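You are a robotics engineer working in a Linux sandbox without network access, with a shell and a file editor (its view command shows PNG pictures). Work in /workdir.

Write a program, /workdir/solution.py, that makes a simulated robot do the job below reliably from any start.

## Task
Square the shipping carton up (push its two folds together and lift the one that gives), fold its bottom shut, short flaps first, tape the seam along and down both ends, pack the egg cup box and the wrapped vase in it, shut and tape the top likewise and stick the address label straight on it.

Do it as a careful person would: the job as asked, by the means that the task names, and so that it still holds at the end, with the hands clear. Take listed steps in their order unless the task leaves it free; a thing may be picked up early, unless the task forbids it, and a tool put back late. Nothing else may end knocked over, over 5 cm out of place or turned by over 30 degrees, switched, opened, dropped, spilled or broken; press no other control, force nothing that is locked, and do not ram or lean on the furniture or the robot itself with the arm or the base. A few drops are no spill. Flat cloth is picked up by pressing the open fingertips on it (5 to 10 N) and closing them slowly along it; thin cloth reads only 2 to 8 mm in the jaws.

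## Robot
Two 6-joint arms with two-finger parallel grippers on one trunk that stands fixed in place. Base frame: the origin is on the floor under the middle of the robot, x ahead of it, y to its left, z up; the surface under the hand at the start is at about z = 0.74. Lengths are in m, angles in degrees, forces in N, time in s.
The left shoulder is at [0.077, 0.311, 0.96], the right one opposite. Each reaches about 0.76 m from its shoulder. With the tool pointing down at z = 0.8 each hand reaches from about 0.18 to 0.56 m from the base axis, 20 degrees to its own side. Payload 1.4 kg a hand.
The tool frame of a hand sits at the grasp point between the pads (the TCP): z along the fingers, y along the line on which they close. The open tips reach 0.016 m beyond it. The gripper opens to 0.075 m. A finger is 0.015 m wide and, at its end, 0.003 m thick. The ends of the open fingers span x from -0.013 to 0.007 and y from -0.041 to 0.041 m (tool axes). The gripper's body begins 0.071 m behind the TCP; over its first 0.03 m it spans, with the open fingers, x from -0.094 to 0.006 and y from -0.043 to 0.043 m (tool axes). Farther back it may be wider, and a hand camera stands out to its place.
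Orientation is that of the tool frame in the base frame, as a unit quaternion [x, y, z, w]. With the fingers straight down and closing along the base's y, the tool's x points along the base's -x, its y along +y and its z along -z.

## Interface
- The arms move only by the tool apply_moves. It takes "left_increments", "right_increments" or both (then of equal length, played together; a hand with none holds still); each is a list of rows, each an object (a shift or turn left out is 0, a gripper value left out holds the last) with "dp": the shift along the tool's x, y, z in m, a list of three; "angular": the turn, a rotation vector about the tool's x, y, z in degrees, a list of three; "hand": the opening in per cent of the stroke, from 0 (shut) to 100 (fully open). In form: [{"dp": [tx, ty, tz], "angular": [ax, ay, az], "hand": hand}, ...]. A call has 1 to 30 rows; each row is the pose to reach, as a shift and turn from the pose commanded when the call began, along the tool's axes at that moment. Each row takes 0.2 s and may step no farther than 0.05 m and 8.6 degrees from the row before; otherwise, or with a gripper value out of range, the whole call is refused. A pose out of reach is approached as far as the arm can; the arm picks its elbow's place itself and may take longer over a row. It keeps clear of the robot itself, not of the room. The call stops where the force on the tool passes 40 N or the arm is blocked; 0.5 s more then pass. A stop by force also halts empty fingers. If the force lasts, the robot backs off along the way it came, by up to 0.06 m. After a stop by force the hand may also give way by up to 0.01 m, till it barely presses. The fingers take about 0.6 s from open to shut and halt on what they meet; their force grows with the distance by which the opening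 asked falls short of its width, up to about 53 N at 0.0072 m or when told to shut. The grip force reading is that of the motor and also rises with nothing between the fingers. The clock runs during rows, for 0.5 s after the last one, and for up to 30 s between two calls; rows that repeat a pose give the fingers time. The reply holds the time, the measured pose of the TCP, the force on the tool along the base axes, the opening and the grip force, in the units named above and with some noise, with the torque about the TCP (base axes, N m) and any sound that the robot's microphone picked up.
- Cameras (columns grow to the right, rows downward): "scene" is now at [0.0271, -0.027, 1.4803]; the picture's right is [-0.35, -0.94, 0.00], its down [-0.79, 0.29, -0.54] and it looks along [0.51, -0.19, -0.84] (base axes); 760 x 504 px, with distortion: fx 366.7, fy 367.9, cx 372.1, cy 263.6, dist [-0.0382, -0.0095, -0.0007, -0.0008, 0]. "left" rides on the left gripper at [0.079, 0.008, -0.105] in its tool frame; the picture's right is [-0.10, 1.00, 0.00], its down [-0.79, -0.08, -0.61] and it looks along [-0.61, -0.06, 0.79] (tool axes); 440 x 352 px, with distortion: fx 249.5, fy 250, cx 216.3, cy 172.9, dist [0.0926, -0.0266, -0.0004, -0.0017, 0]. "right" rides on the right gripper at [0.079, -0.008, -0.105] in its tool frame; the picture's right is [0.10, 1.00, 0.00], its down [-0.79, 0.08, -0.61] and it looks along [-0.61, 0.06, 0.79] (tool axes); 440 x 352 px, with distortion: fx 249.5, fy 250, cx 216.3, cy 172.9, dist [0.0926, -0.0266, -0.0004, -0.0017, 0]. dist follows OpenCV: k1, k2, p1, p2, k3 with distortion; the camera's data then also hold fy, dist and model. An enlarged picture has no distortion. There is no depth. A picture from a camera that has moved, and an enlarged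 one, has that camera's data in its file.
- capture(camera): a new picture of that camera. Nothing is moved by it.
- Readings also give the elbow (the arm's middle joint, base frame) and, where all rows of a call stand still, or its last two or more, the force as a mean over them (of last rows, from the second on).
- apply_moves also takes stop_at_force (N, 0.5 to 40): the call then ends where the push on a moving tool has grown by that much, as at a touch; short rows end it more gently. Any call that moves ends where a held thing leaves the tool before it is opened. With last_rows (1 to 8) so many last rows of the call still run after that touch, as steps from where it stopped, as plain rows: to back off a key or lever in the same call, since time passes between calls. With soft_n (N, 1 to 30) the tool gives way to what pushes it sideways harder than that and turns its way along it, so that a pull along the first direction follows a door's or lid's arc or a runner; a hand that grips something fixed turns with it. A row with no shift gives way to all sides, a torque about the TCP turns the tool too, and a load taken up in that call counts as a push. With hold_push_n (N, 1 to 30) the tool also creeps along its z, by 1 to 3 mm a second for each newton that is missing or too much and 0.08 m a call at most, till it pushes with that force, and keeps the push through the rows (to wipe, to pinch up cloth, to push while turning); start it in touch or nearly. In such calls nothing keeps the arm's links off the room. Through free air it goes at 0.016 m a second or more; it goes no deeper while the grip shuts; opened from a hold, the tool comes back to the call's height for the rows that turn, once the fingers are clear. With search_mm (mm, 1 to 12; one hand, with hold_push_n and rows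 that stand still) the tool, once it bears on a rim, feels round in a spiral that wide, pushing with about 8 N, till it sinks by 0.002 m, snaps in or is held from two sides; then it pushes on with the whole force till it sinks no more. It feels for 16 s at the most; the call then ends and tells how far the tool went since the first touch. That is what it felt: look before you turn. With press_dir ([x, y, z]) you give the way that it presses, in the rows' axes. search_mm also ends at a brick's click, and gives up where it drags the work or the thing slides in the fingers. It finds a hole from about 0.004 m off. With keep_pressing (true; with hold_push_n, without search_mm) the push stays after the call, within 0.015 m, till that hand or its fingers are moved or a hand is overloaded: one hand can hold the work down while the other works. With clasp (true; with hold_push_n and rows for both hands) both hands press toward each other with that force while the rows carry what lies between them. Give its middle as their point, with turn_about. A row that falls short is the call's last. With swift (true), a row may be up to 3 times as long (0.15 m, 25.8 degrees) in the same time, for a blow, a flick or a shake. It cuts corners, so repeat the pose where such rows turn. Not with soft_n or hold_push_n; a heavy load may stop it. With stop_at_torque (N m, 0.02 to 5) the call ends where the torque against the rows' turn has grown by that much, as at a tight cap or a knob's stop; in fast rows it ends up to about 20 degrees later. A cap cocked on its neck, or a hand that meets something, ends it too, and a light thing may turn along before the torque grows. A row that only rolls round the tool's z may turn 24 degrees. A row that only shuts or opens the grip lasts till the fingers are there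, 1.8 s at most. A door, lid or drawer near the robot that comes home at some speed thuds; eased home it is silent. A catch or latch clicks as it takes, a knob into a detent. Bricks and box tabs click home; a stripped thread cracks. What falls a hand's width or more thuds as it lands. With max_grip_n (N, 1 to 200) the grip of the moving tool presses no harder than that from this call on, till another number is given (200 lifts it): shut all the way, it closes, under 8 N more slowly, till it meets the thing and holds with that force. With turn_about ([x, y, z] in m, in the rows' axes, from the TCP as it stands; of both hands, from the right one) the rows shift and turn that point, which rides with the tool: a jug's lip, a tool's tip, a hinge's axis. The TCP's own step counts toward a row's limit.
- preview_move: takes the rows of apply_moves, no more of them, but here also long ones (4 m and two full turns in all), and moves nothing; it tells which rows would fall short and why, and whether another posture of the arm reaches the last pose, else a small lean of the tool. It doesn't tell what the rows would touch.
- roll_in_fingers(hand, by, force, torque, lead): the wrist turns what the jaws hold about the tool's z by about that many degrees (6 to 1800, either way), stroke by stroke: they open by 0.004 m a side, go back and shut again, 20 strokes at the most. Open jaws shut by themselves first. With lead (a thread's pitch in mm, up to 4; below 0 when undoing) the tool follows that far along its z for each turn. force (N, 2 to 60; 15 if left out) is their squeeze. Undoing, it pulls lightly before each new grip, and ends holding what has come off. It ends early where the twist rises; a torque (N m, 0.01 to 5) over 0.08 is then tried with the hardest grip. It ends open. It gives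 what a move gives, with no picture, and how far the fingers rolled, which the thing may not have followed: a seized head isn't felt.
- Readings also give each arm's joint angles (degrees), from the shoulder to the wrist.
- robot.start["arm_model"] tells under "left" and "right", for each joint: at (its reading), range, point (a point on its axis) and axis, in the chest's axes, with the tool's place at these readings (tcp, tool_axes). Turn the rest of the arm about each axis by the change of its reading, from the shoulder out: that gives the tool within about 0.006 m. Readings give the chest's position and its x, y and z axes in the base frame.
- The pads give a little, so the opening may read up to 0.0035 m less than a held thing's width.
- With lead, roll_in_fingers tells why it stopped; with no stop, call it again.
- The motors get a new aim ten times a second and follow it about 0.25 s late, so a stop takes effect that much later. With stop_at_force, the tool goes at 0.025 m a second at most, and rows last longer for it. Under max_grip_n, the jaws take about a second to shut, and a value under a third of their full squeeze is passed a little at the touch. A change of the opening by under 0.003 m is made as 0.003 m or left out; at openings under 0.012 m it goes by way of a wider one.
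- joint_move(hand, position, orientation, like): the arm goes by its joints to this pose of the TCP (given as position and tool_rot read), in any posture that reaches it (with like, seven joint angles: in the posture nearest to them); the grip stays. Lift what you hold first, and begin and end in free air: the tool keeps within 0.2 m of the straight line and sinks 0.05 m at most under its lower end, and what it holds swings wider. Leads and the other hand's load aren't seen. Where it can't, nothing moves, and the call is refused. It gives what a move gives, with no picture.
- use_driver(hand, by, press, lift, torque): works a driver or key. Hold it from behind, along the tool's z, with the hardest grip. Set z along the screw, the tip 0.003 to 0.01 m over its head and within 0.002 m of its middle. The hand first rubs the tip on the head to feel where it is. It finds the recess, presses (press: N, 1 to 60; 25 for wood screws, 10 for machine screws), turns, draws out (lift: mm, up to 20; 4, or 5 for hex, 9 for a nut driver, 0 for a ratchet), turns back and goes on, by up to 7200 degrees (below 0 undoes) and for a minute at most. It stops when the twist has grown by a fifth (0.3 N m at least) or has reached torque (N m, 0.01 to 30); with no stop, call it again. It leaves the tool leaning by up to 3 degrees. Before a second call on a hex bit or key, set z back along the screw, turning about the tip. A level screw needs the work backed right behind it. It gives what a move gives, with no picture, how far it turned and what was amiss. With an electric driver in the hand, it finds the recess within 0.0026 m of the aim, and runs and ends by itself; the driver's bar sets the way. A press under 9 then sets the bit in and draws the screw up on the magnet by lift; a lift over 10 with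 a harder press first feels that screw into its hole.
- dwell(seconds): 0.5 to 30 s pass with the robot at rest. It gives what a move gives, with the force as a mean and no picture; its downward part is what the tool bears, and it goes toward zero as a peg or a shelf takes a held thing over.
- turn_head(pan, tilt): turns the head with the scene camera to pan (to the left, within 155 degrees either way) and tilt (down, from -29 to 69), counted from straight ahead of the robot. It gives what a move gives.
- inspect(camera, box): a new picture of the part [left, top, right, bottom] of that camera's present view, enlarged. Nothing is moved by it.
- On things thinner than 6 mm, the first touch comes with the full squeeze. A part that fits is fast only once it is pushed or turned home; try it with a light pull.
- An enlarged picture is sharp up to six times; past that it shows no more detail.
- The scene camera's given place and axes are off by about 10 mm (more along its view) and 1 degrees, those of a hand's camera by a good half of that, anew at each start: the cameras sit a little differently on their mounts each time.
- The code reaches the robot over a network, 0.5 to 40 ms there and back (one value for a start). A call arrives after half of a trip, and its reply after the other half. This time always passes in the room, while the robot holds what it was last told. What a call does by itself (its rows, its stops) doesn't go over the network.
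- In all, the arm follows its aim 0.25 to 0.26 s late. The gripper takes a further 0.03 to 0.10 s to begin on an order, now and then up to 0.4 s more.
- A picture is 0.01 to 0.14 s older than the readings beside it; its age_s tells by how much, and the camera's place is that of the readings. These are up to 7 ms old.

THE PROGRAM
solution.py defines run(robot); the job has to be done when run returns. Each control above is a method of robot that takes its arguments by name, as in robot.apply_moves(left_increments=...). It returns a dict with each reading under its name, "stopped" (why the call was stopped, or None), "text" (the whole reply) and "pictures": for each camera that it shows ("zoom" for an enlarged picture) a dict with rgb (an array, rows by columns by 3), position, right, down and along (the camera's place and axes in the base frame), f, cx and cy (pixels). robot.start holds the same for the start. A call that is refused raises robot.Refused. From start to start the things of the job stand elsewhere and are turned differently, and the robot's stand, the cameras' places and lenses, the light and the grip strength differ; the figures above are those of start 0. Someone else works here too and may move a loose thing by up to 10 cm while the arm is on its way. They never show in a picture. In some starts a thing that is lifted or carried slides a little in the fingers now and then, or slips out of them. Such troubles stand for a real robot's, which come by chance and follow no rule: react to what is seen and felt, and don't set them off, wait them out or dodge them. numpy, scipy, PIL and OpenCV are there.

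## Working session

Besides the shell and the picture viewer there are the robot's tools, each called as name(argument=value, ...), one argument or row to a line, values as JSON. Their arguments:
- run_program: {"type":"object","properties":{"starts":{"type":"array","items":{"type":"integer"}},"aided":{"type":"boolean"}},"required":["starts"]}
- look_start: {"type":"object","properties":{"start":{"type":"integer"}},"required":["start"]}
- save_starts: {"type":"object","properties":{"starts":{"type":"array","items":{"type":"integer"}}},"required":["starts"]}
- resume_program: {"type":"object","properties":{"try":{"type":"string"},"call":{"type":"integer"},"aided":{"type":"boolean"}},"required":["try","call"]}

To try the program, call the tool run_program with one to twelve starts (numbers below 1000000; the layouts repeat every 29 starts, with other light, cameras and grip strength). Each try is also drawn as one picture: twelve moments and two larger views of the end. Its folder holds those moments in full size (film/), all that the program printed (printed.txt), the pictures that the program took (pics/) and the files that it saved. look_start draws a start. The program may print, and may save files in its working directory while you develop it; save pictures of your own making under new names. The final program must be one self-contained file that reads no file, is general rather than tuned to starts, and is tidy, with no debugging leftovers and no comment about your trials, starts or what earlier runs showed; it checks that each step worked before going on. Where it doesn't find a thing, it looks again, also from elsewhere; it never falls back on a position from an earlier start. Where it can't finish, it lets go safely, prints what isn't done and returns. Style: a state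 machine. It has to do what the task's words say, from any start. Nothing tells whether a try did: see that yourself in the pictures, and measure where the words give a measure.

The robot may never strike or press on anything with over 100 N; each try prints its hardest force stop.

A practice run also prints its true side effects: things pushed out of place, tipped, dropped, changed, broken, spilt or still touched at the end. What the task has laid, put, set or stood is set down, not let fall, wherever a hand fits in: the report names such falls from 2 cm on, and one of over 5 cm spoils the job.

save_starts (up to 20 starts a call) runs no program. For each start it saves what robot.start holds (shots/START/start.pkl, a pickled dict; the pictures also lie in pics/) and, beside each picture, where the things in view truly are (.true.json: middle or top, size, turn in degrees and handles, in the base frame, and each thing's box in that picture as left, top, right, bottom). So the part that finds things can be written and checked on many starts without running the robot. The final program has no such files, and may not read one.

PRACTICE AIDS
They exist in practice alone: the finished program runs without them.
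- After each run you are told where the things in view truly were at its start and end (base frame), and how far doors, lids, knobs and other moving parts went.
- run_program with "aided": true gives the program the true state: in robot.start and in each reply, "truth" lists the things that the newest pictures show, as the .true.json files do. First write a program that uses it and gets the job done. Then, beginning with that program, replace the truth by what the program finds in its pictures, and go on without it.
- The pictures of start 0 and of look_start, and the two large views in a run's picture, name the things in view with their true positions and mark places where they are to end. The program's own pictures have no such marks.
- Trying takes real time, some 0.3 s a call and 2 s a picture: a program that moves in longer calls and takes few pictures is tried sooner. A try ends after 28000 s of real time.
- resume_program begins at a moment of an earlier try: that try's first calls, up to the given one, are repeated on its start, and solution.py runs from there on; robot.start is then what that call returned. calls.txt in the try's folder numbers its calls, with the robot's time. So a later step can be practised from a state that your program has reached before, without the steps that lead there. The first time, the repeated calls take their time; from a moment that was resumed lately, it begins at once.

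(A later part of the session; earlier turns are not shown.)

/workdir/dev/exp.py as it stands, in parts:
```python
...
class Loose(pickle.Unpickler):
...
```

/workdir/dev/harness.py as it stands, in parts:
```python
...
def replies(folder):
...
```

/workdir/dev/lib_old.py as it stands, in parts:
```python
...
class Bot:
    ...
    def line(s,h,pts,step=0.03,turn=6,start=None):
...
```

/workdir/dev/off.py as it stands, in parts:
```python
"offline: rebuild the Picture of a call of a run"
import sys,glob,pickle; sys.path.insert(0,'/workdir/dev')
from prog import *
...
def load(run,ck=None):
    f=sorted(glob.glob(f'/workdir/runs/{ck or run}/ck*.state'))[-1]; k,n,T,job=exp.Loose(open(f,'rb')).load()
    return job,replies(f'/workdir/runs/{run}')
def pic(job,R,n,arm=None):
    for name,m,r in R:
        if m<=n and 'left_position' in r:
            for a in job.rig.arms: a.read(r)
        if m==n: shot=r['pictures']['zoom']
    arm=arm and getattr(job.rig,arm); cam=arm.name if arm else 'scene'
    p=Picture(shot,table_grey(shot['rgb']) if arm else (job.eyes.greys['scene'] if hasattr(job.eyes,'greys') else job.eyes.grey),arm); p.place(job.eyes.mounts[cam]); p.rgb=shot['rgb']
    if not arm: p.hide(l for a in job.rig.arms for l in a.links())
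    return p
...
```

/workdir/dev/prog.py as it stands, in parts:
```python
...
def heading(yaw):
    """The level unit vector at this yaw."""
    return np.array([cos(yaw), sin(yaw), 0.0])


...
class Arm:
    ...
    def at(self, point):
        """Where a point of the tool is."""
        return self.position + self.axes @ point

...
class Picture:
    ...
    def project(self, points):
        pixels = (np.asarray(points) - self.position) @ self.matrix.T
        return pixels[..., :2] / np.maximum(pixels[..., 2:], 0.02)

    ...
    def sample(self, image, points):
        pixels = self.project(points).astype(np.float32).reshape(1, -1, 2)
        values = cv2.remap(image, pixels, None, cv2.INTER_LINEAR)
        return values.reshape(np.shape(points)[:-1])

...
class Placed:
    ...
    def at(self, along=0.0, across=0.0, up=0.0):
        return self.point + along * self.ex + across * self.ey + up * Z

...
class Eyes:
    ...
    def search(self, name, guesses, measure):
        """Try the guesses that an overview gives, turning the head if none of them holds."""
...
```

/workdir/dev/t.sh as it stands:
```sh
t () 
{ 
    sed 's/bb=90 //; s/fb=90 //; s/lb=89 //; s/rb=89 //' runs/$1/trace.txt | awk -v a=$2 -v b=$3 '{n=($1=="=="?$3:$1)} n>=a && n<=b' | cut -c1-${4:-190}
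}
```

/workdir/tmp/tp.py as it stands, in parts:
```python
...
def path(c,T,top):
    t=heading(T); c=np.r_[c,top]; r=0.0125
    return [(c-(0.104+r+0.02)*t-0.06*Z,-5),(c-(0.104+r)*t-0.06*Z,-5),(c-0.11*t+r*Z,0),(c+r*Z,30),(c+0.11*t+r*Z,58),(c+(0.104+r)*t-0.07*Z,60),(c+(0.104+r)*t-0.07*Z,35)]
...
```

```bash
cd /workdir; ls runs/119_start23/s[34]*.png | tr '\n' ' '; python3 - <<'E'
import cv2,glob,numpy as np
fs=sorted(glob.glob('/workdir/runs/119_start23/s3[79]*.png')+glob.glob('/workdir/runs/119_start23/s4[134]*.png'))+sorted(glob.glob('/workdir/runs/119_start19/s3[78]*.png')+glob.glob('/workdir/runs/119_start19/s45*.png'))
ims=[]
for f in fs[:8]:
    im=cv2.imread(f)[60:500,230:690]; cv2.putText(im,f[18:-4],(3,15),0,0.5,(0,255,255),1); ims.append(im)
cv2.imwrite('/workdir/tmp/c.png',np.vstack([np.hstack(ims[:4]),np.hstack(ims[4:8])]))
E
. dev/t.sh; t 119_start19 353 388 150 | grep -v -E "recover|settle" | sed 's/ w21.[0-9]//; s/ w0.0//'
```

```text
runs/119_start23/s301_TAKE_GUN.png runs/119_start23/s321_TAKE_GUN.png runs/119_start23/s333_SET_GUN.png runs/119_start23/s345_TAPE_UP.png runs/119_start23/s361_TAPE_ALONG.png runs/119_start23/s370_TAPE_OVER.png runs/119_start23/s391_TAPE_DOWN.png runs/119_start23/s413_TAPE_DOWN.png runs/119_start23/s434_TAPE_DOWN.png runs/119_start23/s442_CHECK_TAPE.png runs/119_start23/s455_SET_GUN.png runs/119_start23/s467_SET_GUN.png runs/119_start23/s480_SET_GUN.png == TAPE_OVER 353
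354 over_the_edge:1942 | r [0.372,0.033,0.924] d[0,0,1] r0 F[0,0,2] w22.0
355 roll:1871 | r [0.37,0.034,0.924] d[3,-1,1] r1 F[0,-1,2] w22.0
356 roll:1871 | r [0.363,0.036,0.924] d[2,-1,1] r1 F[1,1,0] w22.0 ~rip
357 roll:1871 | r [0.357,0.04,0.924] d[1,1,1] r0 F[0,-1,-1] w22.0
358 roll:1871 | r [0.333,0.039,0.893] d[-18,-3,-30] r6 F[0,0,-4] w22.0
359 over_the_edge:1948 | r [0.34,0.033,0.895] d[6,-16,0] r3 F[-1,1,-3] w22.0 ~rip
== TAPE_DOWN 361
362 roll:1871 | r [0.348,0.039,0.898] d[2,-6,3] r1 F[-4,1,-3] w22.0
363 roll:1871 | r [0.349,0.043,0.886] d[4,-2,5] r1 F[-4,2,-2] w22.0
364 roll:1871 | r [0.348,0.041,0.869] d[3,-4,2] r1 F[-4,1,-4] w22.0
365 roll:1871 | r [0.348,0.041,0.868] d[3,-4,2] r1 F[-3,1,-3] w22.0
366 roll:1871 | r [0.349,0.042,0.881] d[4,-3,0] r1 F[-2,3,-6] w22.0
367 roll:1871 | r [0.349,0.04,0.894] d[4,-4,0] r1 F[-2,4,-4] w22.0
368 roll:1871 | r [0.348,0.039,0.903] d[3,-6,0] r1 F[-2,2,-5] w22.0
369 roll:1871 | r [0.348,0.039,0.897] d[3,-6,2] r1 F[-3,1,-3] w22.0
370 roll:1871 | r [0.349,0.041,0.884] d[4,-3,4] r1 F[-3,2,-2] w22.0
371 roll:1871 | r [0.348,0.041,0.867] d[3,-4,1] r1 F[-4,1,-4] w22.0
372 roll:1871 | r [0.348,0.039,0.859] d[3,-5,1] r1 F[-4,-1,-2] w22.0
373 roll:1871 | r [0.347,0.039,0.852] d[2,-6,0] r1 F[-4,0,-3] w22.0
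374 roll:1871 | r [0.348,0.04,0.847] d[3,-5,2] r1 F[-4,-1,-4] w22.0
375 roll:1871 | r [0.352,0.041,0.845] d[3,-2,-1] r1 F[-4,1,-7] w22.0
376 roll:1871 | r [0.352,0.042,0.847] d[3,-1,0] r1 F[-5,1,-5] w22.0
377 roll:1871 | r [0.352,0.045,0.852] d[3,2,6] r1 F[-4,1,-6] w22.0 ~snap
378 down_the_end:1973 | r [0.305,0.062,0.85] d[-7,3,-6] r2 F[1,0,-6] w22.0
== CHECK_TAPE 380
381 unhold:1897 | l [0.488,0.011,0.978] d[3,-1,4] r2 F[0,1,0]
382 lift_off:1978 | l [0.488,0.165,1.011] d[2,2,-3] r1 F[1,1,-1]
383 lift_off:1979 | l [0.329,0.359,1.003] d[-1,-1,3] r0 F[1,1,0]
384 lift_off:1980 | r [0.304,0.062,0.979] d[-2,0,-1] r0 F[-1,0,-5] w22.0
385 lift_off:1981 | r [0.5,-0.252,1.045] d[0,-2,-5] r1 F[1,0,-4] w22.0
386 find_box ([0.463, -0.018], -23) skew -4 flaps [88.0, 87.0, 84.0, 83.0] err [3.0, -1.0] 0.4 lb=90 lw=87 rb=91 front [0.429, -0.082, 0.864] -23/90
== SET_GUN 388
```

View /workdir/tmp/c.png

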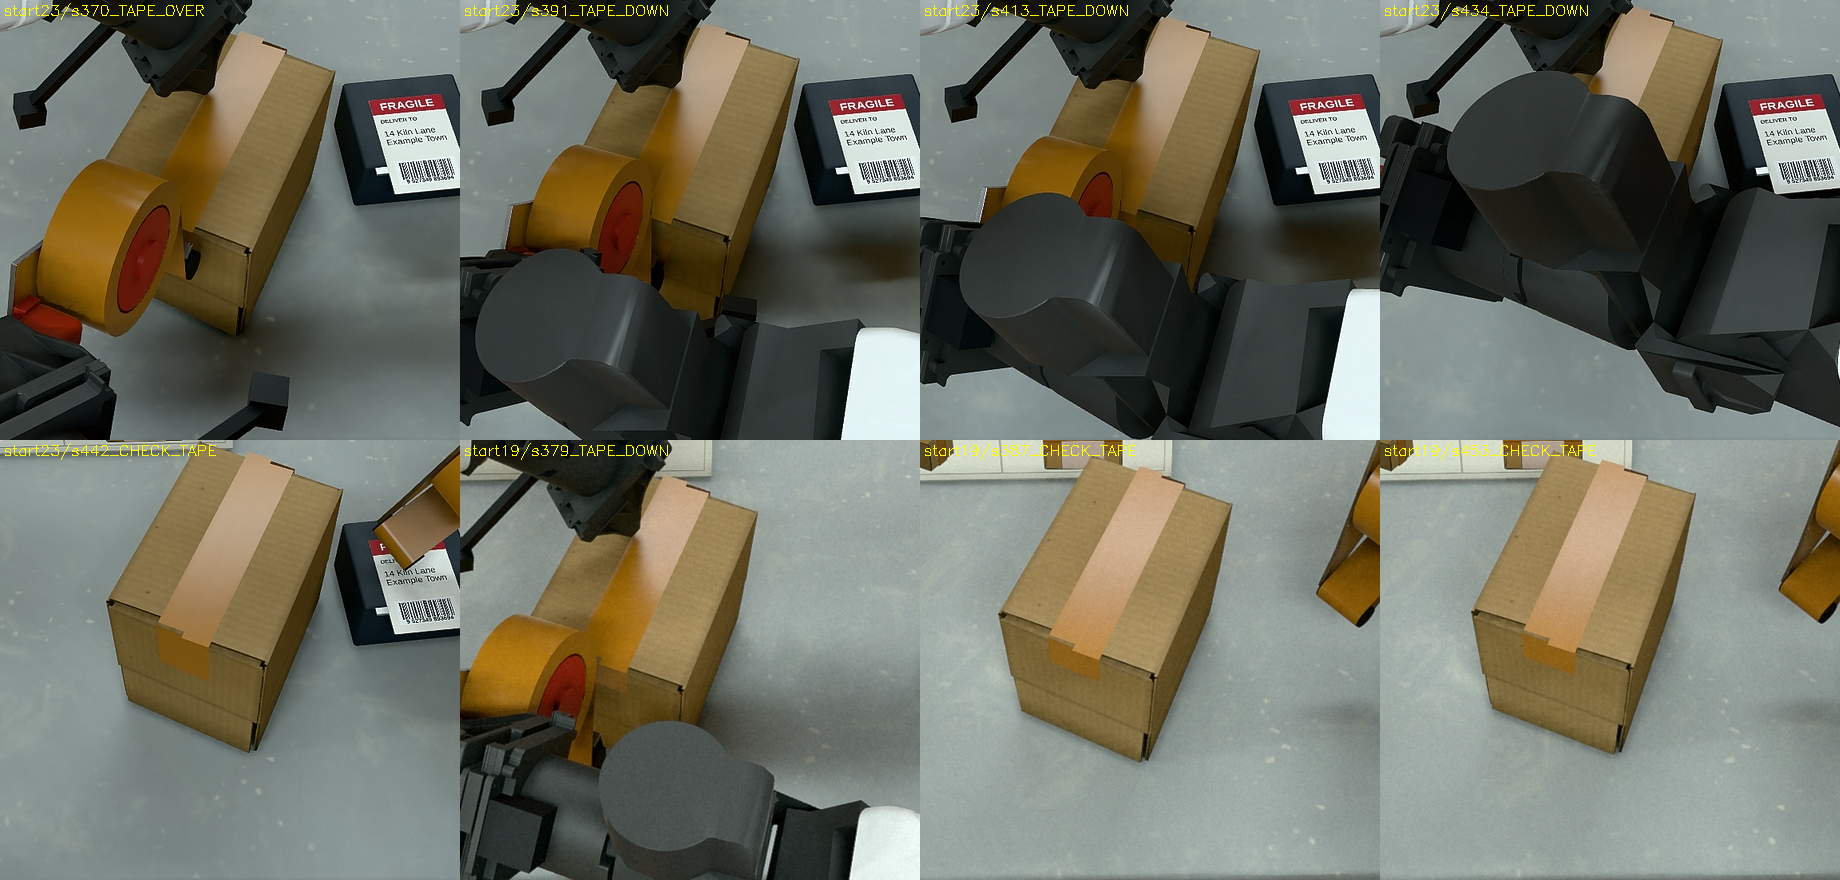

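```bash
cd /workdir; cat > dev/legs.py <<'E'
"rectify the near end wall at each checkpoint after taping"
import sys; sys.path.insert(0,'/workdir/dev')
from off import *
ims=[]
for run in sys.argv[1:]:
    R=replies('/workdir/runs/'+run)
    for f in sorted(glob.glob(f'/workdir/runs/{run}/ck*.state')):
        name=os.path.basename(f); n=int(name[2:5])
        if not re.search('LAY_GUN|STICK_LABEL2',name): continue
        k,_,T,job=exp.Loose(open(f,'rb')).load(); b=job.box
        m=max(m for _,m,r in R if m<n and 'zoom' in r['pictures'] and r['pictures']['zoom']['shape'][1]>500 and 'file' in r['pictures']['zoom'])
        p=pic(job,R,m); side=heading(b.yaw+90+b.skew)
        P=np.array([[b.at(-0.102,0,b.high+0.001-d)-a*side for a in np.arange(-0.075,0.075,0.001)] for d in np.arange(-0.015,0.12,0.001)])
        px=p.project(P).astype(np.float32); im=cv2.remap(p.rgb[:,:,::-1].copy(),px[...,0],px[...,1],cv2.INTER_LINEAR)
        im=cv2.resize(np.clip(im*1.6,0,255).astype(np.uint8),None,fx=2,fy=2)
        for d in range(0,110,10): cv2.line(im,(0,2*(d+15)),(12 if d%50 else 30,2*(d+15)),(255,255,255),1)
        cv2.putText(im,run+' '+name[2:14],(3,12),0,0.42,(0,255,255),1); ims.append(im)
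        s=p.sample(p.saturation,P); print(run,name[:16],np.round((s[15::6,62:88].mean(1)-s[15::6,np.r_[25:42,108:125]].mean(1))*100).astype(int))
while len(ims)%5: ims.append(ims[0]*0)
cv2.imwrite('/workdir/tmp/c.png',np.vstack([np.hstack(ims[i:i+5]) for i in range(0,len(ims),5)]))
E
python3 dev/legs.py 119_start19 119_start8 117_start4 116_start0
```

```text
119_start19 ck454_LAY_GUN_61 [ 1 10 27 29 29 28 28 26 10  1  1  1  0  0  0 -1 -1 -1 -1 -1]
119_start19 ck720_LAY_GUN2_9 [24 27 30 30 29 29 27 27 27 26 27 26 25 24 22 21 21 35 59 19]
119_start19 ck786_STICK_LABE [18 21 31 31 30 29 28 28 28 28 28 27 27 25 24 22 21 32 61 27]
119_start8 ck385_LAY_GUN_52 [20 22 21 20 20 20 17  5  1  1  0  0  0  0  0  0  0  0  0  0]
119_start8 ck660_LAY_GUN2_8 [27 28 28 27 27 26 26 26 26 26 26 26 25 24 22 20 19 25 58 44]
119_start8 ck715_STICK_LABE [25 26 27 26 25 25 24 24 24 24 24 24 23 21 20 19 18 26 64 32]
117_start4 ck343_LAY_GUN_49 [14 26 28 27 27 27 27 27 27 27 19  2  0  0 -1 -1 -1  0 -1  0]
117_start4 ck365_LAY_GUN_52 [14 26 28 27 26 27 27 26 27 27 19  3  0  0 -1  0 -1  0 -1 -1]
117_start4 ck620_LAY_GUN2_8 [25 30 30 29 29 28 28 27 26 26 26 26 25 23 21 19 20 37 62 26]
116_start0 ck662_LAY_GUN2_8 [21 27 30 29 30 29 28 29 29 30 29 30 29 27 27 25 24 34 71 29]
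116_start0 ck681_LAY_GUN2_8 [21 28 30 29 28 27 27 28 28 28 29 29 28 27 27 26 25 34 71 27]
116_start0 ck733_STICK_LABE [15 29 28 27 28 26 26 26 26 25 25 25 24 24 22 21 19 23 66 46]
```

View /workdir/tmp/c.png

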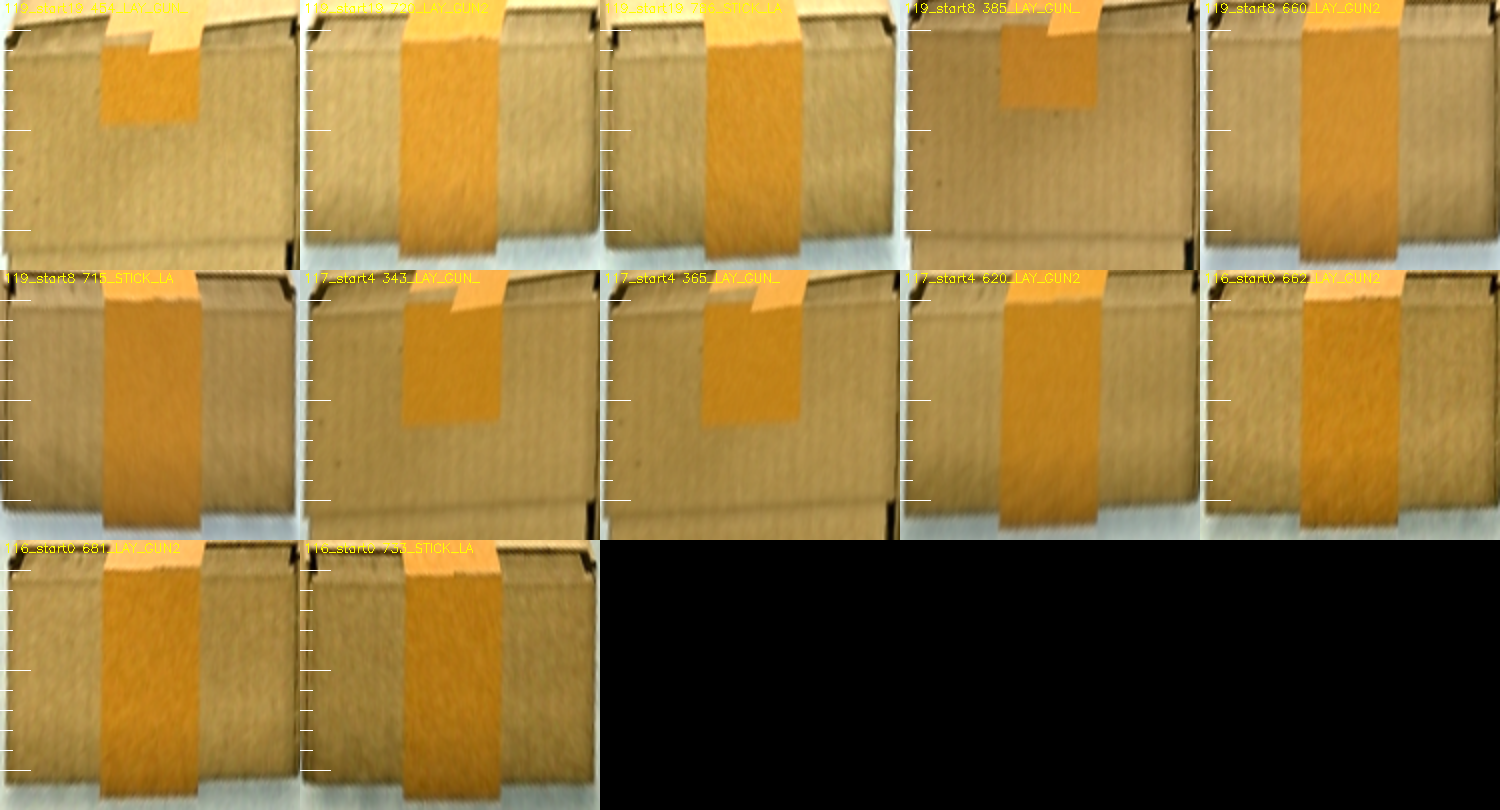

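```bash
cd /workdir; . dev/t.sh; f(){ echo "-- $1"; t $1 $2 $3 150 | grep -v -E "recover|settle|==" | sed -E 's/ w2[12].[0-9]//; s/ w0.0//; s/ [a-z_]+:[0-9]+ \| r//; s/ r[0-9]+ / /' | tr '\n' ';'; echo; }; f 119_start8 362 375; f 119_start8 639 650;  f 119_start19 431 444; f 119_start19 700 710; grep -n "==" runs/117_start4/trace.txt | grep -E "DOWN|CHECK"; f 117_start4 313 333; f 117_start4 599 610; f 119_start8 326 345; f 119_start8 601 622
```

```text
-- 119_start8
362 [0.323,0.034,0.888] d[-17,-6,-34] F[0,-1,-4];363 [0.331,0.03,0.891] d[5,-17,-4] F[-1,1,-3];366 [0.34,0.033,0.896] d[4,-8,3] F[-4,2,-3] ~rip;367 [0.341,0.036,0.886] d[5,-5,6] F[-6,1,-2];368 [0.343,0.034,0.871] d[7,-7,5] F[-4,0,-3];369 [0.341,0.032,0.859] d[5,-9,1] F[-4,0,-3];370 [0.341,0.032,0.851] d[5,-10,0] F[-5,-1,-2];371 [0.341,0.032,0.845] d[5,-9,1] F[-4,-2,-4];372 [0.347,0.034,0.846] d[3,-3,1] F[-5,2,-5];373 [0.347,0.036,0.847] d[3,-2,2] F[-3,2,-5];374 [0.35,0.038,0.853] d[6,0,8] F[-5,1,-5] ~snap;375 [0.303,0.053,0.849] d[-4,-2,-6] F[0,1,-5];
-- 119_start8
639 [0.328,0.036,0.838] d[-14,0,-16] F[-1,0,-4];640 [0.33,0.032,0.825] d[3,-10,-2] F[-2,1,-2];643 [0.333,0.033,0.826] d[-1,-7,-1] F[-4,2,-3] ~rip;644 [0.335,0.037,0.814] d[1,-3,1] F[-5,0,-3];645 [0.335,0.037,0.796] d[1,-3,-2] F[-5,0,-2] ~rip;646 [0.333,0.034,0.785] d[-1,-6,-5] F[-5,-1,-2] ~snap, rip;647 [0.336,0.039,0.783] d[0,1,-2] F[-4,2,-6];648 [0.336,0.04,0.785] d[1,1,0] F[-5,2,-5];649 [0.339,0.038,0.787] d[3,-1,2] F[-5,1,-6] ~snap;650 [0.294,0.059,0.79] d[-5,4,-5] F[0,1,-6];
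-- 119_start19
431 [0.362,0.024,0.91] d[-10,3,-11] F[-1,1,-3];432 [0.362,0.016,0.889] d[2,-10,-4] F[-2,1,-3];435 [0.368,0.022,0.901] d[3,-2,8] F[-4,2,-2];436 [0.371,0.025,0.889] d[5,2,10] F[-5,2,-3] ~rip;437 [0.369,0.023,0.868] d[4,-1,3] F[-4,2,-2];438 [0.368,0.021,0.859] d[3,-3,2] F[-4,2,-3];439 [0.367,0.02,0.85] d[2,-3,0] F[-4,0,-3];440 [0.366,0.019,0.841] d[1,-5,-2] F[-4,1,-3];441 [0.371,0.015,0.842] d[3,-7,0] F[-4,2,-6];442 [0.372,0.017,0.841] d[4,-5,0] F[-4,2,-6];443 [0.375,0.027,0.852] d[7,5,11] F[-5,1,-5] ~snap;444 [0.326,0.039,0.847] d[-5,1,-5] F[0,1,-6];
-- 119_start19
700 [0.33,0.034,0.823] d[-19,-4,-35] F[0,-2,-4];701 [0.335,0.031,0.825] d[4,-14,-5] F[-2,0,-2];704 [0.339,0.037,0.828] d[0,-4,-1] F[-5,2,-3];705 [0.341,0.041,0.816] d[2,-1,1] F[-5,0,-3] ~rip;706 [0.342,0.045,0.809] d[3,3,8] F[-4,1,-2] ~rip;707 [0.341,0.042,0.794] d[2,0,1] F[-5,1,-3] ~snap, rip;708 [0.341,0.042,0.794] d[0,0,-1] F[-4,2,-6];709 [0.341,0.042,0.795] d[0,1,1] F[-4,2,-6] ~snap, rip, snap, rip;710 [0.299,0.058,0.795] d[-5,1,-10] F[0,0,-6];
274:== TAPE_DOWN 316
292:== CHECK_TAPE 335
532:== TAPE_DOWN2 602
541:== CHECK_TAPE2 612
-- 117_start4
313 [0.333,0.041,0.906] d[-9,3,-12] F[-1,-1,-3];314 [0.332,0.029,0.879] d[0,-14,-11] F[-1,1,-3];317 [0.339,0.035,0.891] d[2,-6,2] F[-3,1,-3];318 [0.342,0.04,0.883] d[5,-1,8] F[-4,0,-2];319 [0.34,0.036,0.861] d[3,-5,0] F[-3,-1,-3];320 [0.34,0.036,0.861] d[3,-4,0] F[-4,0,-5];321 [0.341,0.038,0.878] d[4,-3,3] F[-2,1,-6];322 [0.34,0.037,0.889] d[3,-4,-1] F[-3,1,-6];323 [0.34,0.037,0.896] d[3,-3,-1] F[-3,1,-5];324 [0.34,0.036,0.891] d[3,-4,2] F[-2,1,-3];325 [0.339,0.035,0.877] d[2,-6,2] F[-3,0,-2] ~rip;326 [0.34,0.036,0.862] d[3,-5,1] F[-4,-1,-3] ~rip;327 [0.34,0.036,0.855] d[3,-4,2] F[-5,0,-3];328 [0.34,0.036,0.846] d[3,-4,0] F[-3,0,-2];329 [0.34,0.036,0.841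] d[3,-4,2] F[-3,-1,-3];330 [0.344,0.035,0.842] d[3,-3,1] F[-4,2,-5];331 [0.345,0.036,0.843] d[4,-2,2] F[-4,2,-6];332 [0.347,0.045,0.851] d[6,6,10] F[-5,2,-5] ~snap;333 [0.299,0.06,0.849] d[-5,5,-2] F[-1,0,-6];
-- 117_start4
599 [0.336,0.039,0.84] d[-11,3,-11] F[-1,0,-2];600 [0.335,0.03,0.818] d[2,-11,-6] F[-2,0,-2];603 [0.339,0.035,0.824] d[0,-4,1] F[-5,1,-2] ~rip;604 [0.341,0.039,0.811] d[2,0,1] F[-4,-1,-2];605 [0.341,0.039,0.798] d[2,0,3] F[-5,-1,-3] ~rip;606 [0.341,0.038,0.787] d[1,-1,0] F[-4,1,-3] ~snap, rip;607 [0.341,0.04,0.79] d[1,2,3] F[-4,3,-5];608 [0.342,0.04,0.791] d[1,2,4] F[-5,2,-6];609 [0.34,0.038,0.788] d[0,0,1] F[-4,2,-6] ~snap;610 [0.302,0.06,0.8] d[-2,6,3] F[1,0,-6];
-- 119_start8
326 [0.563,-0.069,0.872] d[-5,-2,0] F[0,0,-3];327 [0.534,-0.056,0.862] d[-7,-1,-10] F[6,-2,-4];328 [0.533,-0.055,0.866] d[-3,-3,-6] F[7,-2,-4] ~rip;331 [0.533,-0.052,0.878] d[-1,-1,-6] F[4,-2,-6] ~rip;332 [0.535,-0.051,0.901] d[0,1,5] F[4,-2,-6] ~rip;333 [0.534,-0.051,0.909] d[-1,0,1] F[5,-2,-6];334 [0.534,-0.051,0.91] d[-1,0,-3] F[4,-2,-5];335 [0.526,-0.046,0.926] d[-8,6,8] F[2,-2,-2] ~rip;336 [0.489,-0.035,0.928] d[-16,2,-4] F[4,0,-2];337 [0.547,-0.043,1.136] d[4,-1,-4] F[3,1,-3];338 [0.514,-0.041,0.925] d[9,-4,-7] F[1,0,3] ~rip;341 [0.502,-0.035,0.925] d[11,-5,0] F[2,0,3] ~rip;342 [0.471,-0.022,0.925] d[1,-1,0] F[3,-1,2] ~rip;343 [0.45,-0.012,0.925] d[1,0,0] F[2,0,4];344 unhold:1897 | l [0.385,0.014,0.98] d[2,-5,5] F[0,-1,-1] w44.6;345 along_the_seam:1934 | l [0.544,0.171,0.979] d[6,4,0] F[-3,0,-1];
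-- 119_start8
601 [0.567,-0.066,0.8] d[-6,-2,-3] F[-1,0,-3];602 [0.614,-0.07,1.01] d[3,-1,3] F[1,-1,-4];603 [0.611,-0.067,1.006] d[0,1,-1] F[2,0,-4];604 [0.539,-0.05,0.791] d[-5,3,-12] F[6,-1,-4];605 [0.538,-0.05,0.8] d[-2,0,-3] F[6,-1,-5] ~rip, snap, rip;608 [0.537,-0.05,0.814] d[-1,-1,-1] F[6,-1,-6] ~rip;609 [0.536,-0.051,0.826] d[-1,-2,-1] F[5,-1,-6];610 [0.537,-0.049,0.836] d[0,0,-3] F[4,-3,-5] ~rip;611 [0.537,-0.049,0.844] d[-1,0,0] F[4,-2,-6];612 [0.502,-0.031,0.861] d[-36,18,12] F[1,0,-2] ~rip;613 [0.5,-0.036,0.861] d[-7,0,-2] F[2,1,-3];614 [0.547,-0.041,1.065] d[1,-1,-3] F[3,0,-4];615 [0.51,-0.039,0.859] d[2,-3,-5] F[2,1,2];618 [0.499,-0.034,0.859] d[5,-4,0] F[2,0,3];619 [0.474,-0.021,0.859] d[1,0,0] F[2,0,2] ~rip;620 [0.452,-0.011,0.859] d[0,1,0] F[3,0,2] ~rip;621 unhold:1897 | l [0.393,0.012,0.916] d[8,-5,9] F[1,0,0] w44.6;622 along_the_seam:1934 | l [0.542,0.176,0.91] d[5,7,0] F[-2,0,0];
```

```bash
cd /workdir; for r in runs/11[0-9]*; do [ -f $r/trace.txt ] && awk -v r=${r#runs/} '/lift_gun/{n++; L[n]=$0} /gun_in_hand/ && n>4 {s=""; for(i=n-4;i<=n-2;i++){split(L[i],a," "); s=s" "a[5]" "a[6]" "a[8]" "a[9]" |"} print r, s, $(NF); n=0}' $r/trace.txt; done; . dev/t.sh; for s in 19 8 22 23; do grep -A16 "== OPEN_UP" runs/119_start$s/trace.txt | grep -E "pop_open:14(2[0-9]|3[0-5]) |find_tube" | cut -c1-150 | sed 's/pop_open://' | head -12; echo; done; grep -n "hinge, gap" dev/prog.py
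```

```text
110_start0  [0.599,-0.454,0.742] d[3,3,1] F[1,-1,6] w42.1 | [0.608,-0.451,0.765] d[2,3,0] F[3,0,4] w35.1 | [0.583,-0.458,0.823] d[1,5,-12] F[4,-2,-4] w21.8 | 3
111_start0  [0.601,-0.452,0.741] d[4,3,0] F[2,-2,6] w41.9 | [0.609,-0.449,0.765] d[3,3,0] F[-1,-1,4] w35.6 | [0.58,-0.454,0.819] d[-3,7,-17] F[2,-1,-4] w21.8 | -6
116_start0  [0.588,-0.452,0.741] d[3,1,0] F[4,-1,4] w41.4 | [0.597,-0.45,0.765] d[2,1,0] F[2,0,4] w35.1 | [0.571,-0.455,0.827] d[0,4,-9] F[4,-1,-4] w21.8 | 4
117_start4  [0.678,-0.353,0.744] d[9,1,3] F[3,-2,4] w42.1 | [0.686,-0.354,0.769] d[6,0,3] F[2,0,4] w34.7 | [0.657,-0.348,0.824] d[2,6,-11] F[3,-1,-4] w21.8 | 6
117_start4  [0.675,-0.349,0.744] d[8,0,3] F[3,0,4] w42.1 | [0.683,-0.349,0.769] d[6,-1,3] F[3,0,5] w34.3 | [0.652,-0.345,0.824] d[0,4,-12] F[4,-2,-5] w21.8 | 4
119_start19  [0.658,-0.496,0.744] d[4,-1,3] F[0,-2,7] w41.4 | [0.666,-0.498,0.77] d[4,-2,4] F[1,-2,6] w34.6 | [0.641,-0.486,0.821] d[3,4,-15] F[4,-1,-4] w22.0 | 3
119_start19  [0.664,-0.488,0.744] d[6,-3,3] F[2,-2,5] w41.4 | [0.671,-0.491,0.769] d[4,-3,3] F[2,-2,4] w35.6 | [0.644,-0.479,0.822] d[2,0,-14] F[5,-2,-5] w22.0 | 4
119_start23  [0.685,-0.344,0.742] d[5,1,1] F[3,-1,4] w41.7 | [0.692,-0.343,0.766] d[4,1,0] F[2,0,3] w36.3 | [0.676,-0.347,0.827] d[13,0,-10] F[7,-1,-6] w21.9 | -21
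119_start8  [0.701,-0.382,0.742] d[5,-2,1] F[4,-1,4] w41.9 | [0.708,-0.384,0.766] d[4,-1,0] F[2,0,3] w36.0 | [0.676,-0.377,0.818] d[-4,-2,-18] F[4,-1,-5] w21.8 | -4
119_start8  [0.699,-0.381,0.742] d[5,-3,0] F[4,-1,4] w41.2 | [0.706,-0.384,0.766] d[3,-2,0] F[4,0,3] w35.6 | [0.679,-0.376,0.824] d[0,-3,-12] F[4,-1,-3] w22.0 | 5
143 find_tube ([0.432, 0.262], -94) angle 2 err [4.0, 1.0] 0.4 lw=2 front [0.422, 0.161, 0.742] -94/0

136 find_tube ([0.419, 0.254], -88) angle 2 err [-1.0, 1.0] -0.1 lw=2 front [0.423, 0.153, 0.742] -88/0

150 find_tube ([0.415, 0.256], -87) angle 1 err [-1.0, 2.0] 0.3 lw=2 front [0.422, 0.154, 0.742] -87/0

134 find_tube ([0.435, 0.288], -92) angle 1 err [-4.0, 2.0] 0.1 lw=2 front [0.435, 0.186, 0.742] -92/0

1462:    lean, width = atan2(hinge, gap), np.hypot(hinge, gap) - 0.003
```

```bash
cd /workdir; wc -l dev/src/*.py; cat dev/cfg.json; cat dev/src/90_job.py
```

```text
   103 dev/src/10_geometry.py
   202 dev/src/20_arm.py
   229 dev/src/30_rig.py
   164 dev/src/40_vision.py
   171 dev/src/45_things.py
   337 dev/src/48_eyes.py
   182 dev/src/50_wares.py
   178 dev/src/55_square.py
   130 dev/src/60_flaps.py
   287 dev/src/70_tape.py
    83 dev/src/80_label.py
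   362 dev/src/90_job.py
  2428 total
{"snap":{},"visits":4,"film":1,"away":1}
# ----------------------------------------------------------------------------- the state machine

class State(enum.Enum):
    SURVEY = "find the things"
    CLEAR = "move the wares out of the way"
    DRAW_IN = "draw the flat carton into place"
    OPEN_UP = "push the carton open"
    SQUARE = "square the carton"
    STAND_UP = "stand the carton up"
    FOLD_SHORT = "fold the short flaps"
    FOLD_LONG = "fold the long flaps"
    TAKE_GUN = "take the tape gun"
    SET_GUN = "set the tape gun on the carton"
    TAPE_UP = "tape up the far end"
    TAPE_ALONG = "tape along the seam"
    TAPE_OVER = "tape over the near edge"
    TAPE_DOWN = "tape down the near end"
    CHECK_TAPE = "check the taped seam"
    LAY_GUN = "lay the tape gun down"
    TURN_OVER = "turn the carton over"
    FETCH = "pick up a ware"
    PACK = "pack a ware"
    TAKE_LABEL = "take the label"
    STICK_LABEL = "lay the label on the carton"
    RUB_LABEL = "press the label down"
    TIDY = "put the tape gun back"
    DONE = "finish"


class Step(enum.Enum):
    SQUARE = "squaring the carton up"
    BOTTOM = "shutting and taping its bottom"
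    PACK = "packing the wares"
    TOP = "shutting and taping its top"
    LABEL = "sticking the label on straight"
    TIDY = "putting the tape gun back"


class Job:
    """One method for each state: it looks, acts, checks the outcome and names the next state.

    The states from FOLD_SHORT to LAY_GUN are run twice, for the bottom and for the top.
    """

    VISITS = 7
    TIED_BY_TAPE = (State.TAPE_UP, State.TAPE_ALONG, State.TAPE_OVER, State.TAPE_DOWN)
    AFTER_TROUBLE = {State.OPEN_UP: State.SQUARE, **dict.fromkeys(TIED_BY_TAPE, State.TAKE_GUN)}
    PARKING = ((0.31, 0.58, 40), (0.42, 0.49, 40))

    def __init__(self, robot):
        self.rig = Rig(robot)
        self.eyes = Eyes(self.rig)
        self.state, self.visits, self.bottom_up = State.SURVEY, collections.Counter(), True
        self.to_do, self.parked, self.unpacked = list(Step), {}, []
        self.tube = self.box = self.grasp = self.taping = self.label_roll = None
        self.gun = self.gun_home = self.held = self.feeder_edge = self.trouble = None

    def tries(self):
        return self.visits[self.state, self.bottom_up]

    def step(self):
        self.visits[self.state, self.bottom_up] += 1
        try:
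            self.state, self.trouble = getattr(self, self.state.name.lower())(), None
        except Trouble as trouble:
            self.trouble = trouble
            print(f"Trouble while trying to {self.state.value}: {trouble}.")
            for _ in range(3):
                with contextlib.suppress(Trouble):
                    self.recover()
                    break

    def recover(self):
        """Get ready to try the state again; while tape ties the gun to the carton, stay on it."""
        self.rig.ease()
        if self.state in self.TIED_BY_TAPE and self.rig.right.weight:
            self.taping.hold_again()
            return
        self.state = self.AFTER_TROUBLE.get(self.state, self.state)
        self.rig.withdraw()

    def give_up(self):
        """Lay down what the hands carry and bring them clear."""
        rig = self.rig
        print(f"Could not {self.state.value}.")
        with contextlib.suppress(Trouble):
            if self.state in self.TIED_BY_TAPE:
                self.taping.lift_off()
            if rig.right.weight:
                self.lay_gun()
        with contextlib.suppress(Trouble):
            if rig.left.weight:
                set_down(rig, self.grasp, self.parking_for(self.grasp.ware))
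        with contextlib.suppress(Trouble):
            rig.ease()
            rig.withdraw()

    # Making room and squaring up

    def survey(self):
        rig, eyes = self.rig, self.eyes
        rig.aside()
        if not calibrate(rig, eyes, eyes.find_flat()) and self.tries() < 2:
            return State.SURVEY
        rig.aside()
        self.tube = eyes.find_flat()
        eyes.note_backdrop(self.tube)
        self.gun_home = eyes.find_gun()
        self.feeder_edge = eyes.find_label().feeder_corners()[:, 1].max()
        return State.CLEAR

    def parking_for(self, ware):
        return Item(ware, *self.PARKING[[*self.parked, ware].index(ware)])

    def pick_up(self, item):
        """Lift the item; if it lies too awkwardly for that, only slide it nearer and say no."""
        self.grasp = take_hold(self.rig, self.eyes, item)
        if self.grasp.firm:
            lift(self.rig, self.grasp)
        else:
            draw_nearer(self.rig)
        return self.grasp.firm

    def clear(self):
        rig, eyes = self.rig, self.eyes
        if not rig.left.weight:
            items = [seek(rig, eyes, ware) for ware in (EGG_BOX, VASE) if ware not in self.parked]
            if not self.pick_up(min(items, key=lambda item: norm(item.point - rig.left.base))):
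                return State.CLEAR
        place = self.parking_for(self.grasp.ware)
        set_down(rig, self.grasp, place)
        seen = eyes.item_under(rig.left, place)
        if not seen or norm(seen.point - place.point) > 0.03:
            raise Trouble(f"the {place.ware.name} is not where it was laid")
        self.parked[place.ware] = seen
        if len(self.parked) < 2:
            return State.CLEAR
        rig.rest()
        return State.DRAW_IN

    def draw_in(self):
        to = np.array([0.42, max(0.08, self.feeder_edge + 0.26), TABLE])
        for _ in range(8):
            self.tube = flat = self.eyes.find_flat()
            turn, far = wrap(-90 - flat.yaw), norm(to - flat.centre)
            if abs(turn) < 4 and far < 0.015:
                return State.OPEN_UP
            drag_flat(self.rig, flat, to, 0 if far > 0.04 and abs(turn) > 25 else np.clip(turn, -45, 45))
        return State.DRAW_IN

    def open_up(self):
        flat = self.tube
        self.tube = Tube(*flat.at(-0.014)[:2], flat.yaw, 55)
        pop_open(self.rig, flat, (0.0095, 0.008, 0.011)[(self.tries() - 1) % 3])
        return State.SQUARE

    def square(self):
        rig, eyes = self.rig, self.eyes
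        self.tube = eyes.find_tube(self.tube)
        if self.tube.angle > 80:
            return State.STAND_UP
        if self.tube.angle < 25:
            return State.DRAW_IN
        to = Tube(self.tube.point[0], max(0.125, self.feeder_edge + 0.29), -90, self.tube.angle)
        if self.tube.point[1] > to.point[1] + 0.03:
            shove(rig, self.tube, to)
            self.tube = eyes.find_tube(to)
        set_square(rig, self.tube, 25)
        self.tube = Tube(*self.tube.at(-0.012)[:2], self.tube.yaw, 88)
        return State.SQUARE

    def stand_up(self):
        rig, eyes = self.rig, self.eyes
        self.box = Box(0.4, 0, -90, Box.ON_FLAPS, self.tube.angle - 90)
        if self.tries() == 1 or not eyes.measure_box(self.box):
            self.tube = eyes.find_tube(self.tube)
            stand_up(rig, self.tube, self.box)
        self.box = eyes.find_box(self.box)
        self.to_do.remove(Step.SQUARE)
        return State.FOLD_SHORT

    # Shutting and taping

    def bring(self, place, slide, *more):
        """Slide the standing carton to this place, unless it is there."""
        for _ in range(3):
            self.box = self.eyes.find_box(self.box)
            if self.box.near(place, 0.018, 5):
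                return
            before, self.box = self.box, self.box.changed(place)
            slide(self.rig, before, place, *more)
        self.box = self.eyes.find_box(self.box)

    def fold_short(self):
        self.bring(Placed(0.412, 0.005, -90), swivel)
        reached = fold_short_flaps(self.rig, self.box, 15)
        self.box = self.box.changed(flaps=(90, 90, 0, 0))
        return State.FOLD_LONG if reached > 125 else State.FOLD_SHORT

    def fold_long(self):
        place = Placed(0.445, -0.005, -24)
        if self.box.flaps[3] < 25:
            self.bring(place, swivel)
        else:
            self.bring(place, swing, 3)
        self.box = self.box.changed(flaps=(90, 90, 30, 30))
        short = fold_long_flaps(self.rig, self.box, 10)
        self.box = self.eyes.find_box(self.box.changed(flaps=(90, 90, 53, 53)))
        return State.TAKE_GUN if short < 0.02 and min(self.box.flaps[2:]) > 35 else State.FOLD_LONG

    def look_at_gun(self):
        """Find the lying gun; where someone else has moved it, its home moves along."""
        self.rig.aside(self.rig.right)
        before, self.gun, home = self.gun, self.eyes.find_gun(), self.gun_home
        if isinstance(self.trouble, GunMoved):
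            self.gun_home = Gun(*(home.point + self.gun.point - before.point)[:2],
                                home.yaw + self.gun.yaw - before.yaw)
        self.rig.rest(self.rig.right)

    def take_gun(self):
        rig = self.rig
        if not rig.right.weight:
            self.look_at_gun()
            tilt = handle_tilt(rig.right, self.gun)
            if not tilt:
                drag_gun(rig, self.eyes, self.gun, *pull_within_reach(rig.right, self.gun))
                return State.TAKE_GUN
            self.held = HeldGun()
            lift_gun(rig, self.eyes, self.gun, tilt)
        return State.SET_GUN

    def set_gun(self):
        rig, eyes = self.rig, self.eyes
        if not rig.right.weight:
            return State.TAKE_GUN
        self.box = eyes.find_box(self.box)
        self.taping = Taping(rig, self.box, self.held)
        self.taping.approach()
        self.held = self.taping.held = eyes.gun_in_hand(rig.right, self.held) or self.held
        self.taping.find_the_end()
        return State.TAPE_UP

    def tape_up(self):
        self.taping.up_the_end()
        return State.TAPE_ALONG

    def tape_along(self):
        self.taping.along_the_seam()
        return State.TAPE_OVER

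    def tape_over(self):
        self.taping.over_the_edge()
        return State.TAPE_DOWN

    def tape_down(self):
        self.taping.down_the_end()
        return State.CHECK_TAPE

    def check_tape(self):
        if self.taping.holding:
            self.taping.lift_off()
        self.box = self.eyes.find_box(self.box.changed(flaps=(90, 90, 75, 75)))
        if min(self.box.flaps[2:]) < 72 or not self.taping.whole:
            return State.SET_GUN
        self.box = self.box.changed(flaps=(90, 90, 90, 90))
        self.to_do.remove(Step.BOTTOM if self.bottom_up else Step.TOP)
        return State.LAY_GUN

    def lay_gun(self):
        arm = self.rig.right
        if arm.weight:
            self.held = self.eyes.gun_in_hand(arm, self.held) or self.held
            way = unit((arm.base - self.gun.point) * (1, 1, 0))
            places = [] if self.bottom_up else [self.gun.toward(self.gun_home, part / 5) for part in range(5, 0, -1)]
            places += [Gun(*(self.gun.point + far * way)[:2], self.gun.yaw) for far in np.arange(0, 0.1, 0.01)]
            place = next((place for place in places if laying_tilt(arm, self.held, place)), places[-1])
            lay_gun(self.rig, self.held, place, laying_tilt(arm, self.held, place) or 46)
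        return State.TURN_OVER if self.bottom_up else State.TAKE_LABEL

    # Packing and finishing

    def turn_over(self):
        self.box = self.eyes.find_box(self.box)
        if self.eyes.stands_open(self.box):
            self.box, self.bottom_up = Box(*self.box.point[:2], self.box.yaw, Box.ON_BOTTOM), False
            return State.FETCH
        self.bring(Placed(0.43, 0.14, 20), swing, 3)
        turn_over(self.rig, self.box)
        return State.TURN_OVER

    def fetch(self):
        rig, eyes = self.rig, self.eyes
        rig.rest(rig.left)
        self.box = eyes.find_box(self.box)
        self.unpacked = [ware for ware in self.parked if not eyes.shows_inside(ware, self.box)]
        if not self.unpacked:
            self.to_do.remove(Step.PACK)
            return State.FOLD_SHORT
        ware = self.unpacked[-1]
        item, self.parked[ware] = self.parked[ware] or seek(rig, eyes, ware), None
        return State.PACK if self.pick_up(item) else State.FETCH

    def pack(self):
        if self.rig.left.weight:
            self.box = self.eyes.find_box(self.box)
            lay_in(self.rig, self.grasp, self.box, -1 if len(self.unpacked) > 1 else 1)
        return State.FETCH

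    def take_label(self):
        rig, eyes = self.rig, self.eyes
        self.bring(Placed(0.45, 0.02, 22), swing, 4.5)
        rig.aside(rig.right)
        label = eyes.find_label()
        rig.rest(rig.right)
        if norm(label.point - self.box.point) < 0.15:
            return State.RUB_LABEL
        self.label_roll = peel_label(rig, eyes, label)
        return State.STICK_LABEL

    def label_place(self):
        return Label(*self.box.at(0, -0.017)[:2], self.box.yaw, self.box.high + 0.001)

    def stick_label(self):
        rig = self.rig
        rig.fly({rig.right: Goal([0.3, 0.02, 1.04], aim(70, 0, self.label_roll), at=TIP)})
        held = self.eyes.label_in_hand(rig.right, self.label_roll)
        if held:
            lay_label(rig, self.label_place(), held)
        rig.rest()
        return State.RUB_LABEL

    def rub_label(self):
        rig, eyes = self.rig, self.eyes
        self.box = eyes.find_box(self.box)
        label = eyes.measure_label(self.label_place())
        if not label:
            return State.TAKE_LABEL
        for along in (0.04, 0, -0.04):
            press_on(rig, label, along)
            let_up(rig)
        rig.rest(rig.left)
        if abs(wrap(label.yaw - self.box.yaw, 180)) < 8:
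            self.to_do.remove(Step.LABEL)
        return State.TIDY

    def tidy(self):
        self.look_at_gun()
        gun, home = self.gun, self.gun_home
        if norm(gun.centre - home.centre) < 0.03 and abs(wrap(gun.yaw - home.yaw)) < 20:
            self.to_do.remove(Step.TIDY)
            return State.DONE
        drag_gun(self.rig, self.eyes, gun, home.point - gun.point, wrap(home.yaw - gun.yaw))
        return State.TIDY


def run(robot):
    job = Job(robot)
    while job.state is not State.DONE and job.tries() < Job.VISITS:
        job.step()
    if job.state is not State.DONE:
        job.give_up()
    print(f"Not done: {', '.join(step.value for step in job.to_do)}." if job.to_do else "The job is done.")
```

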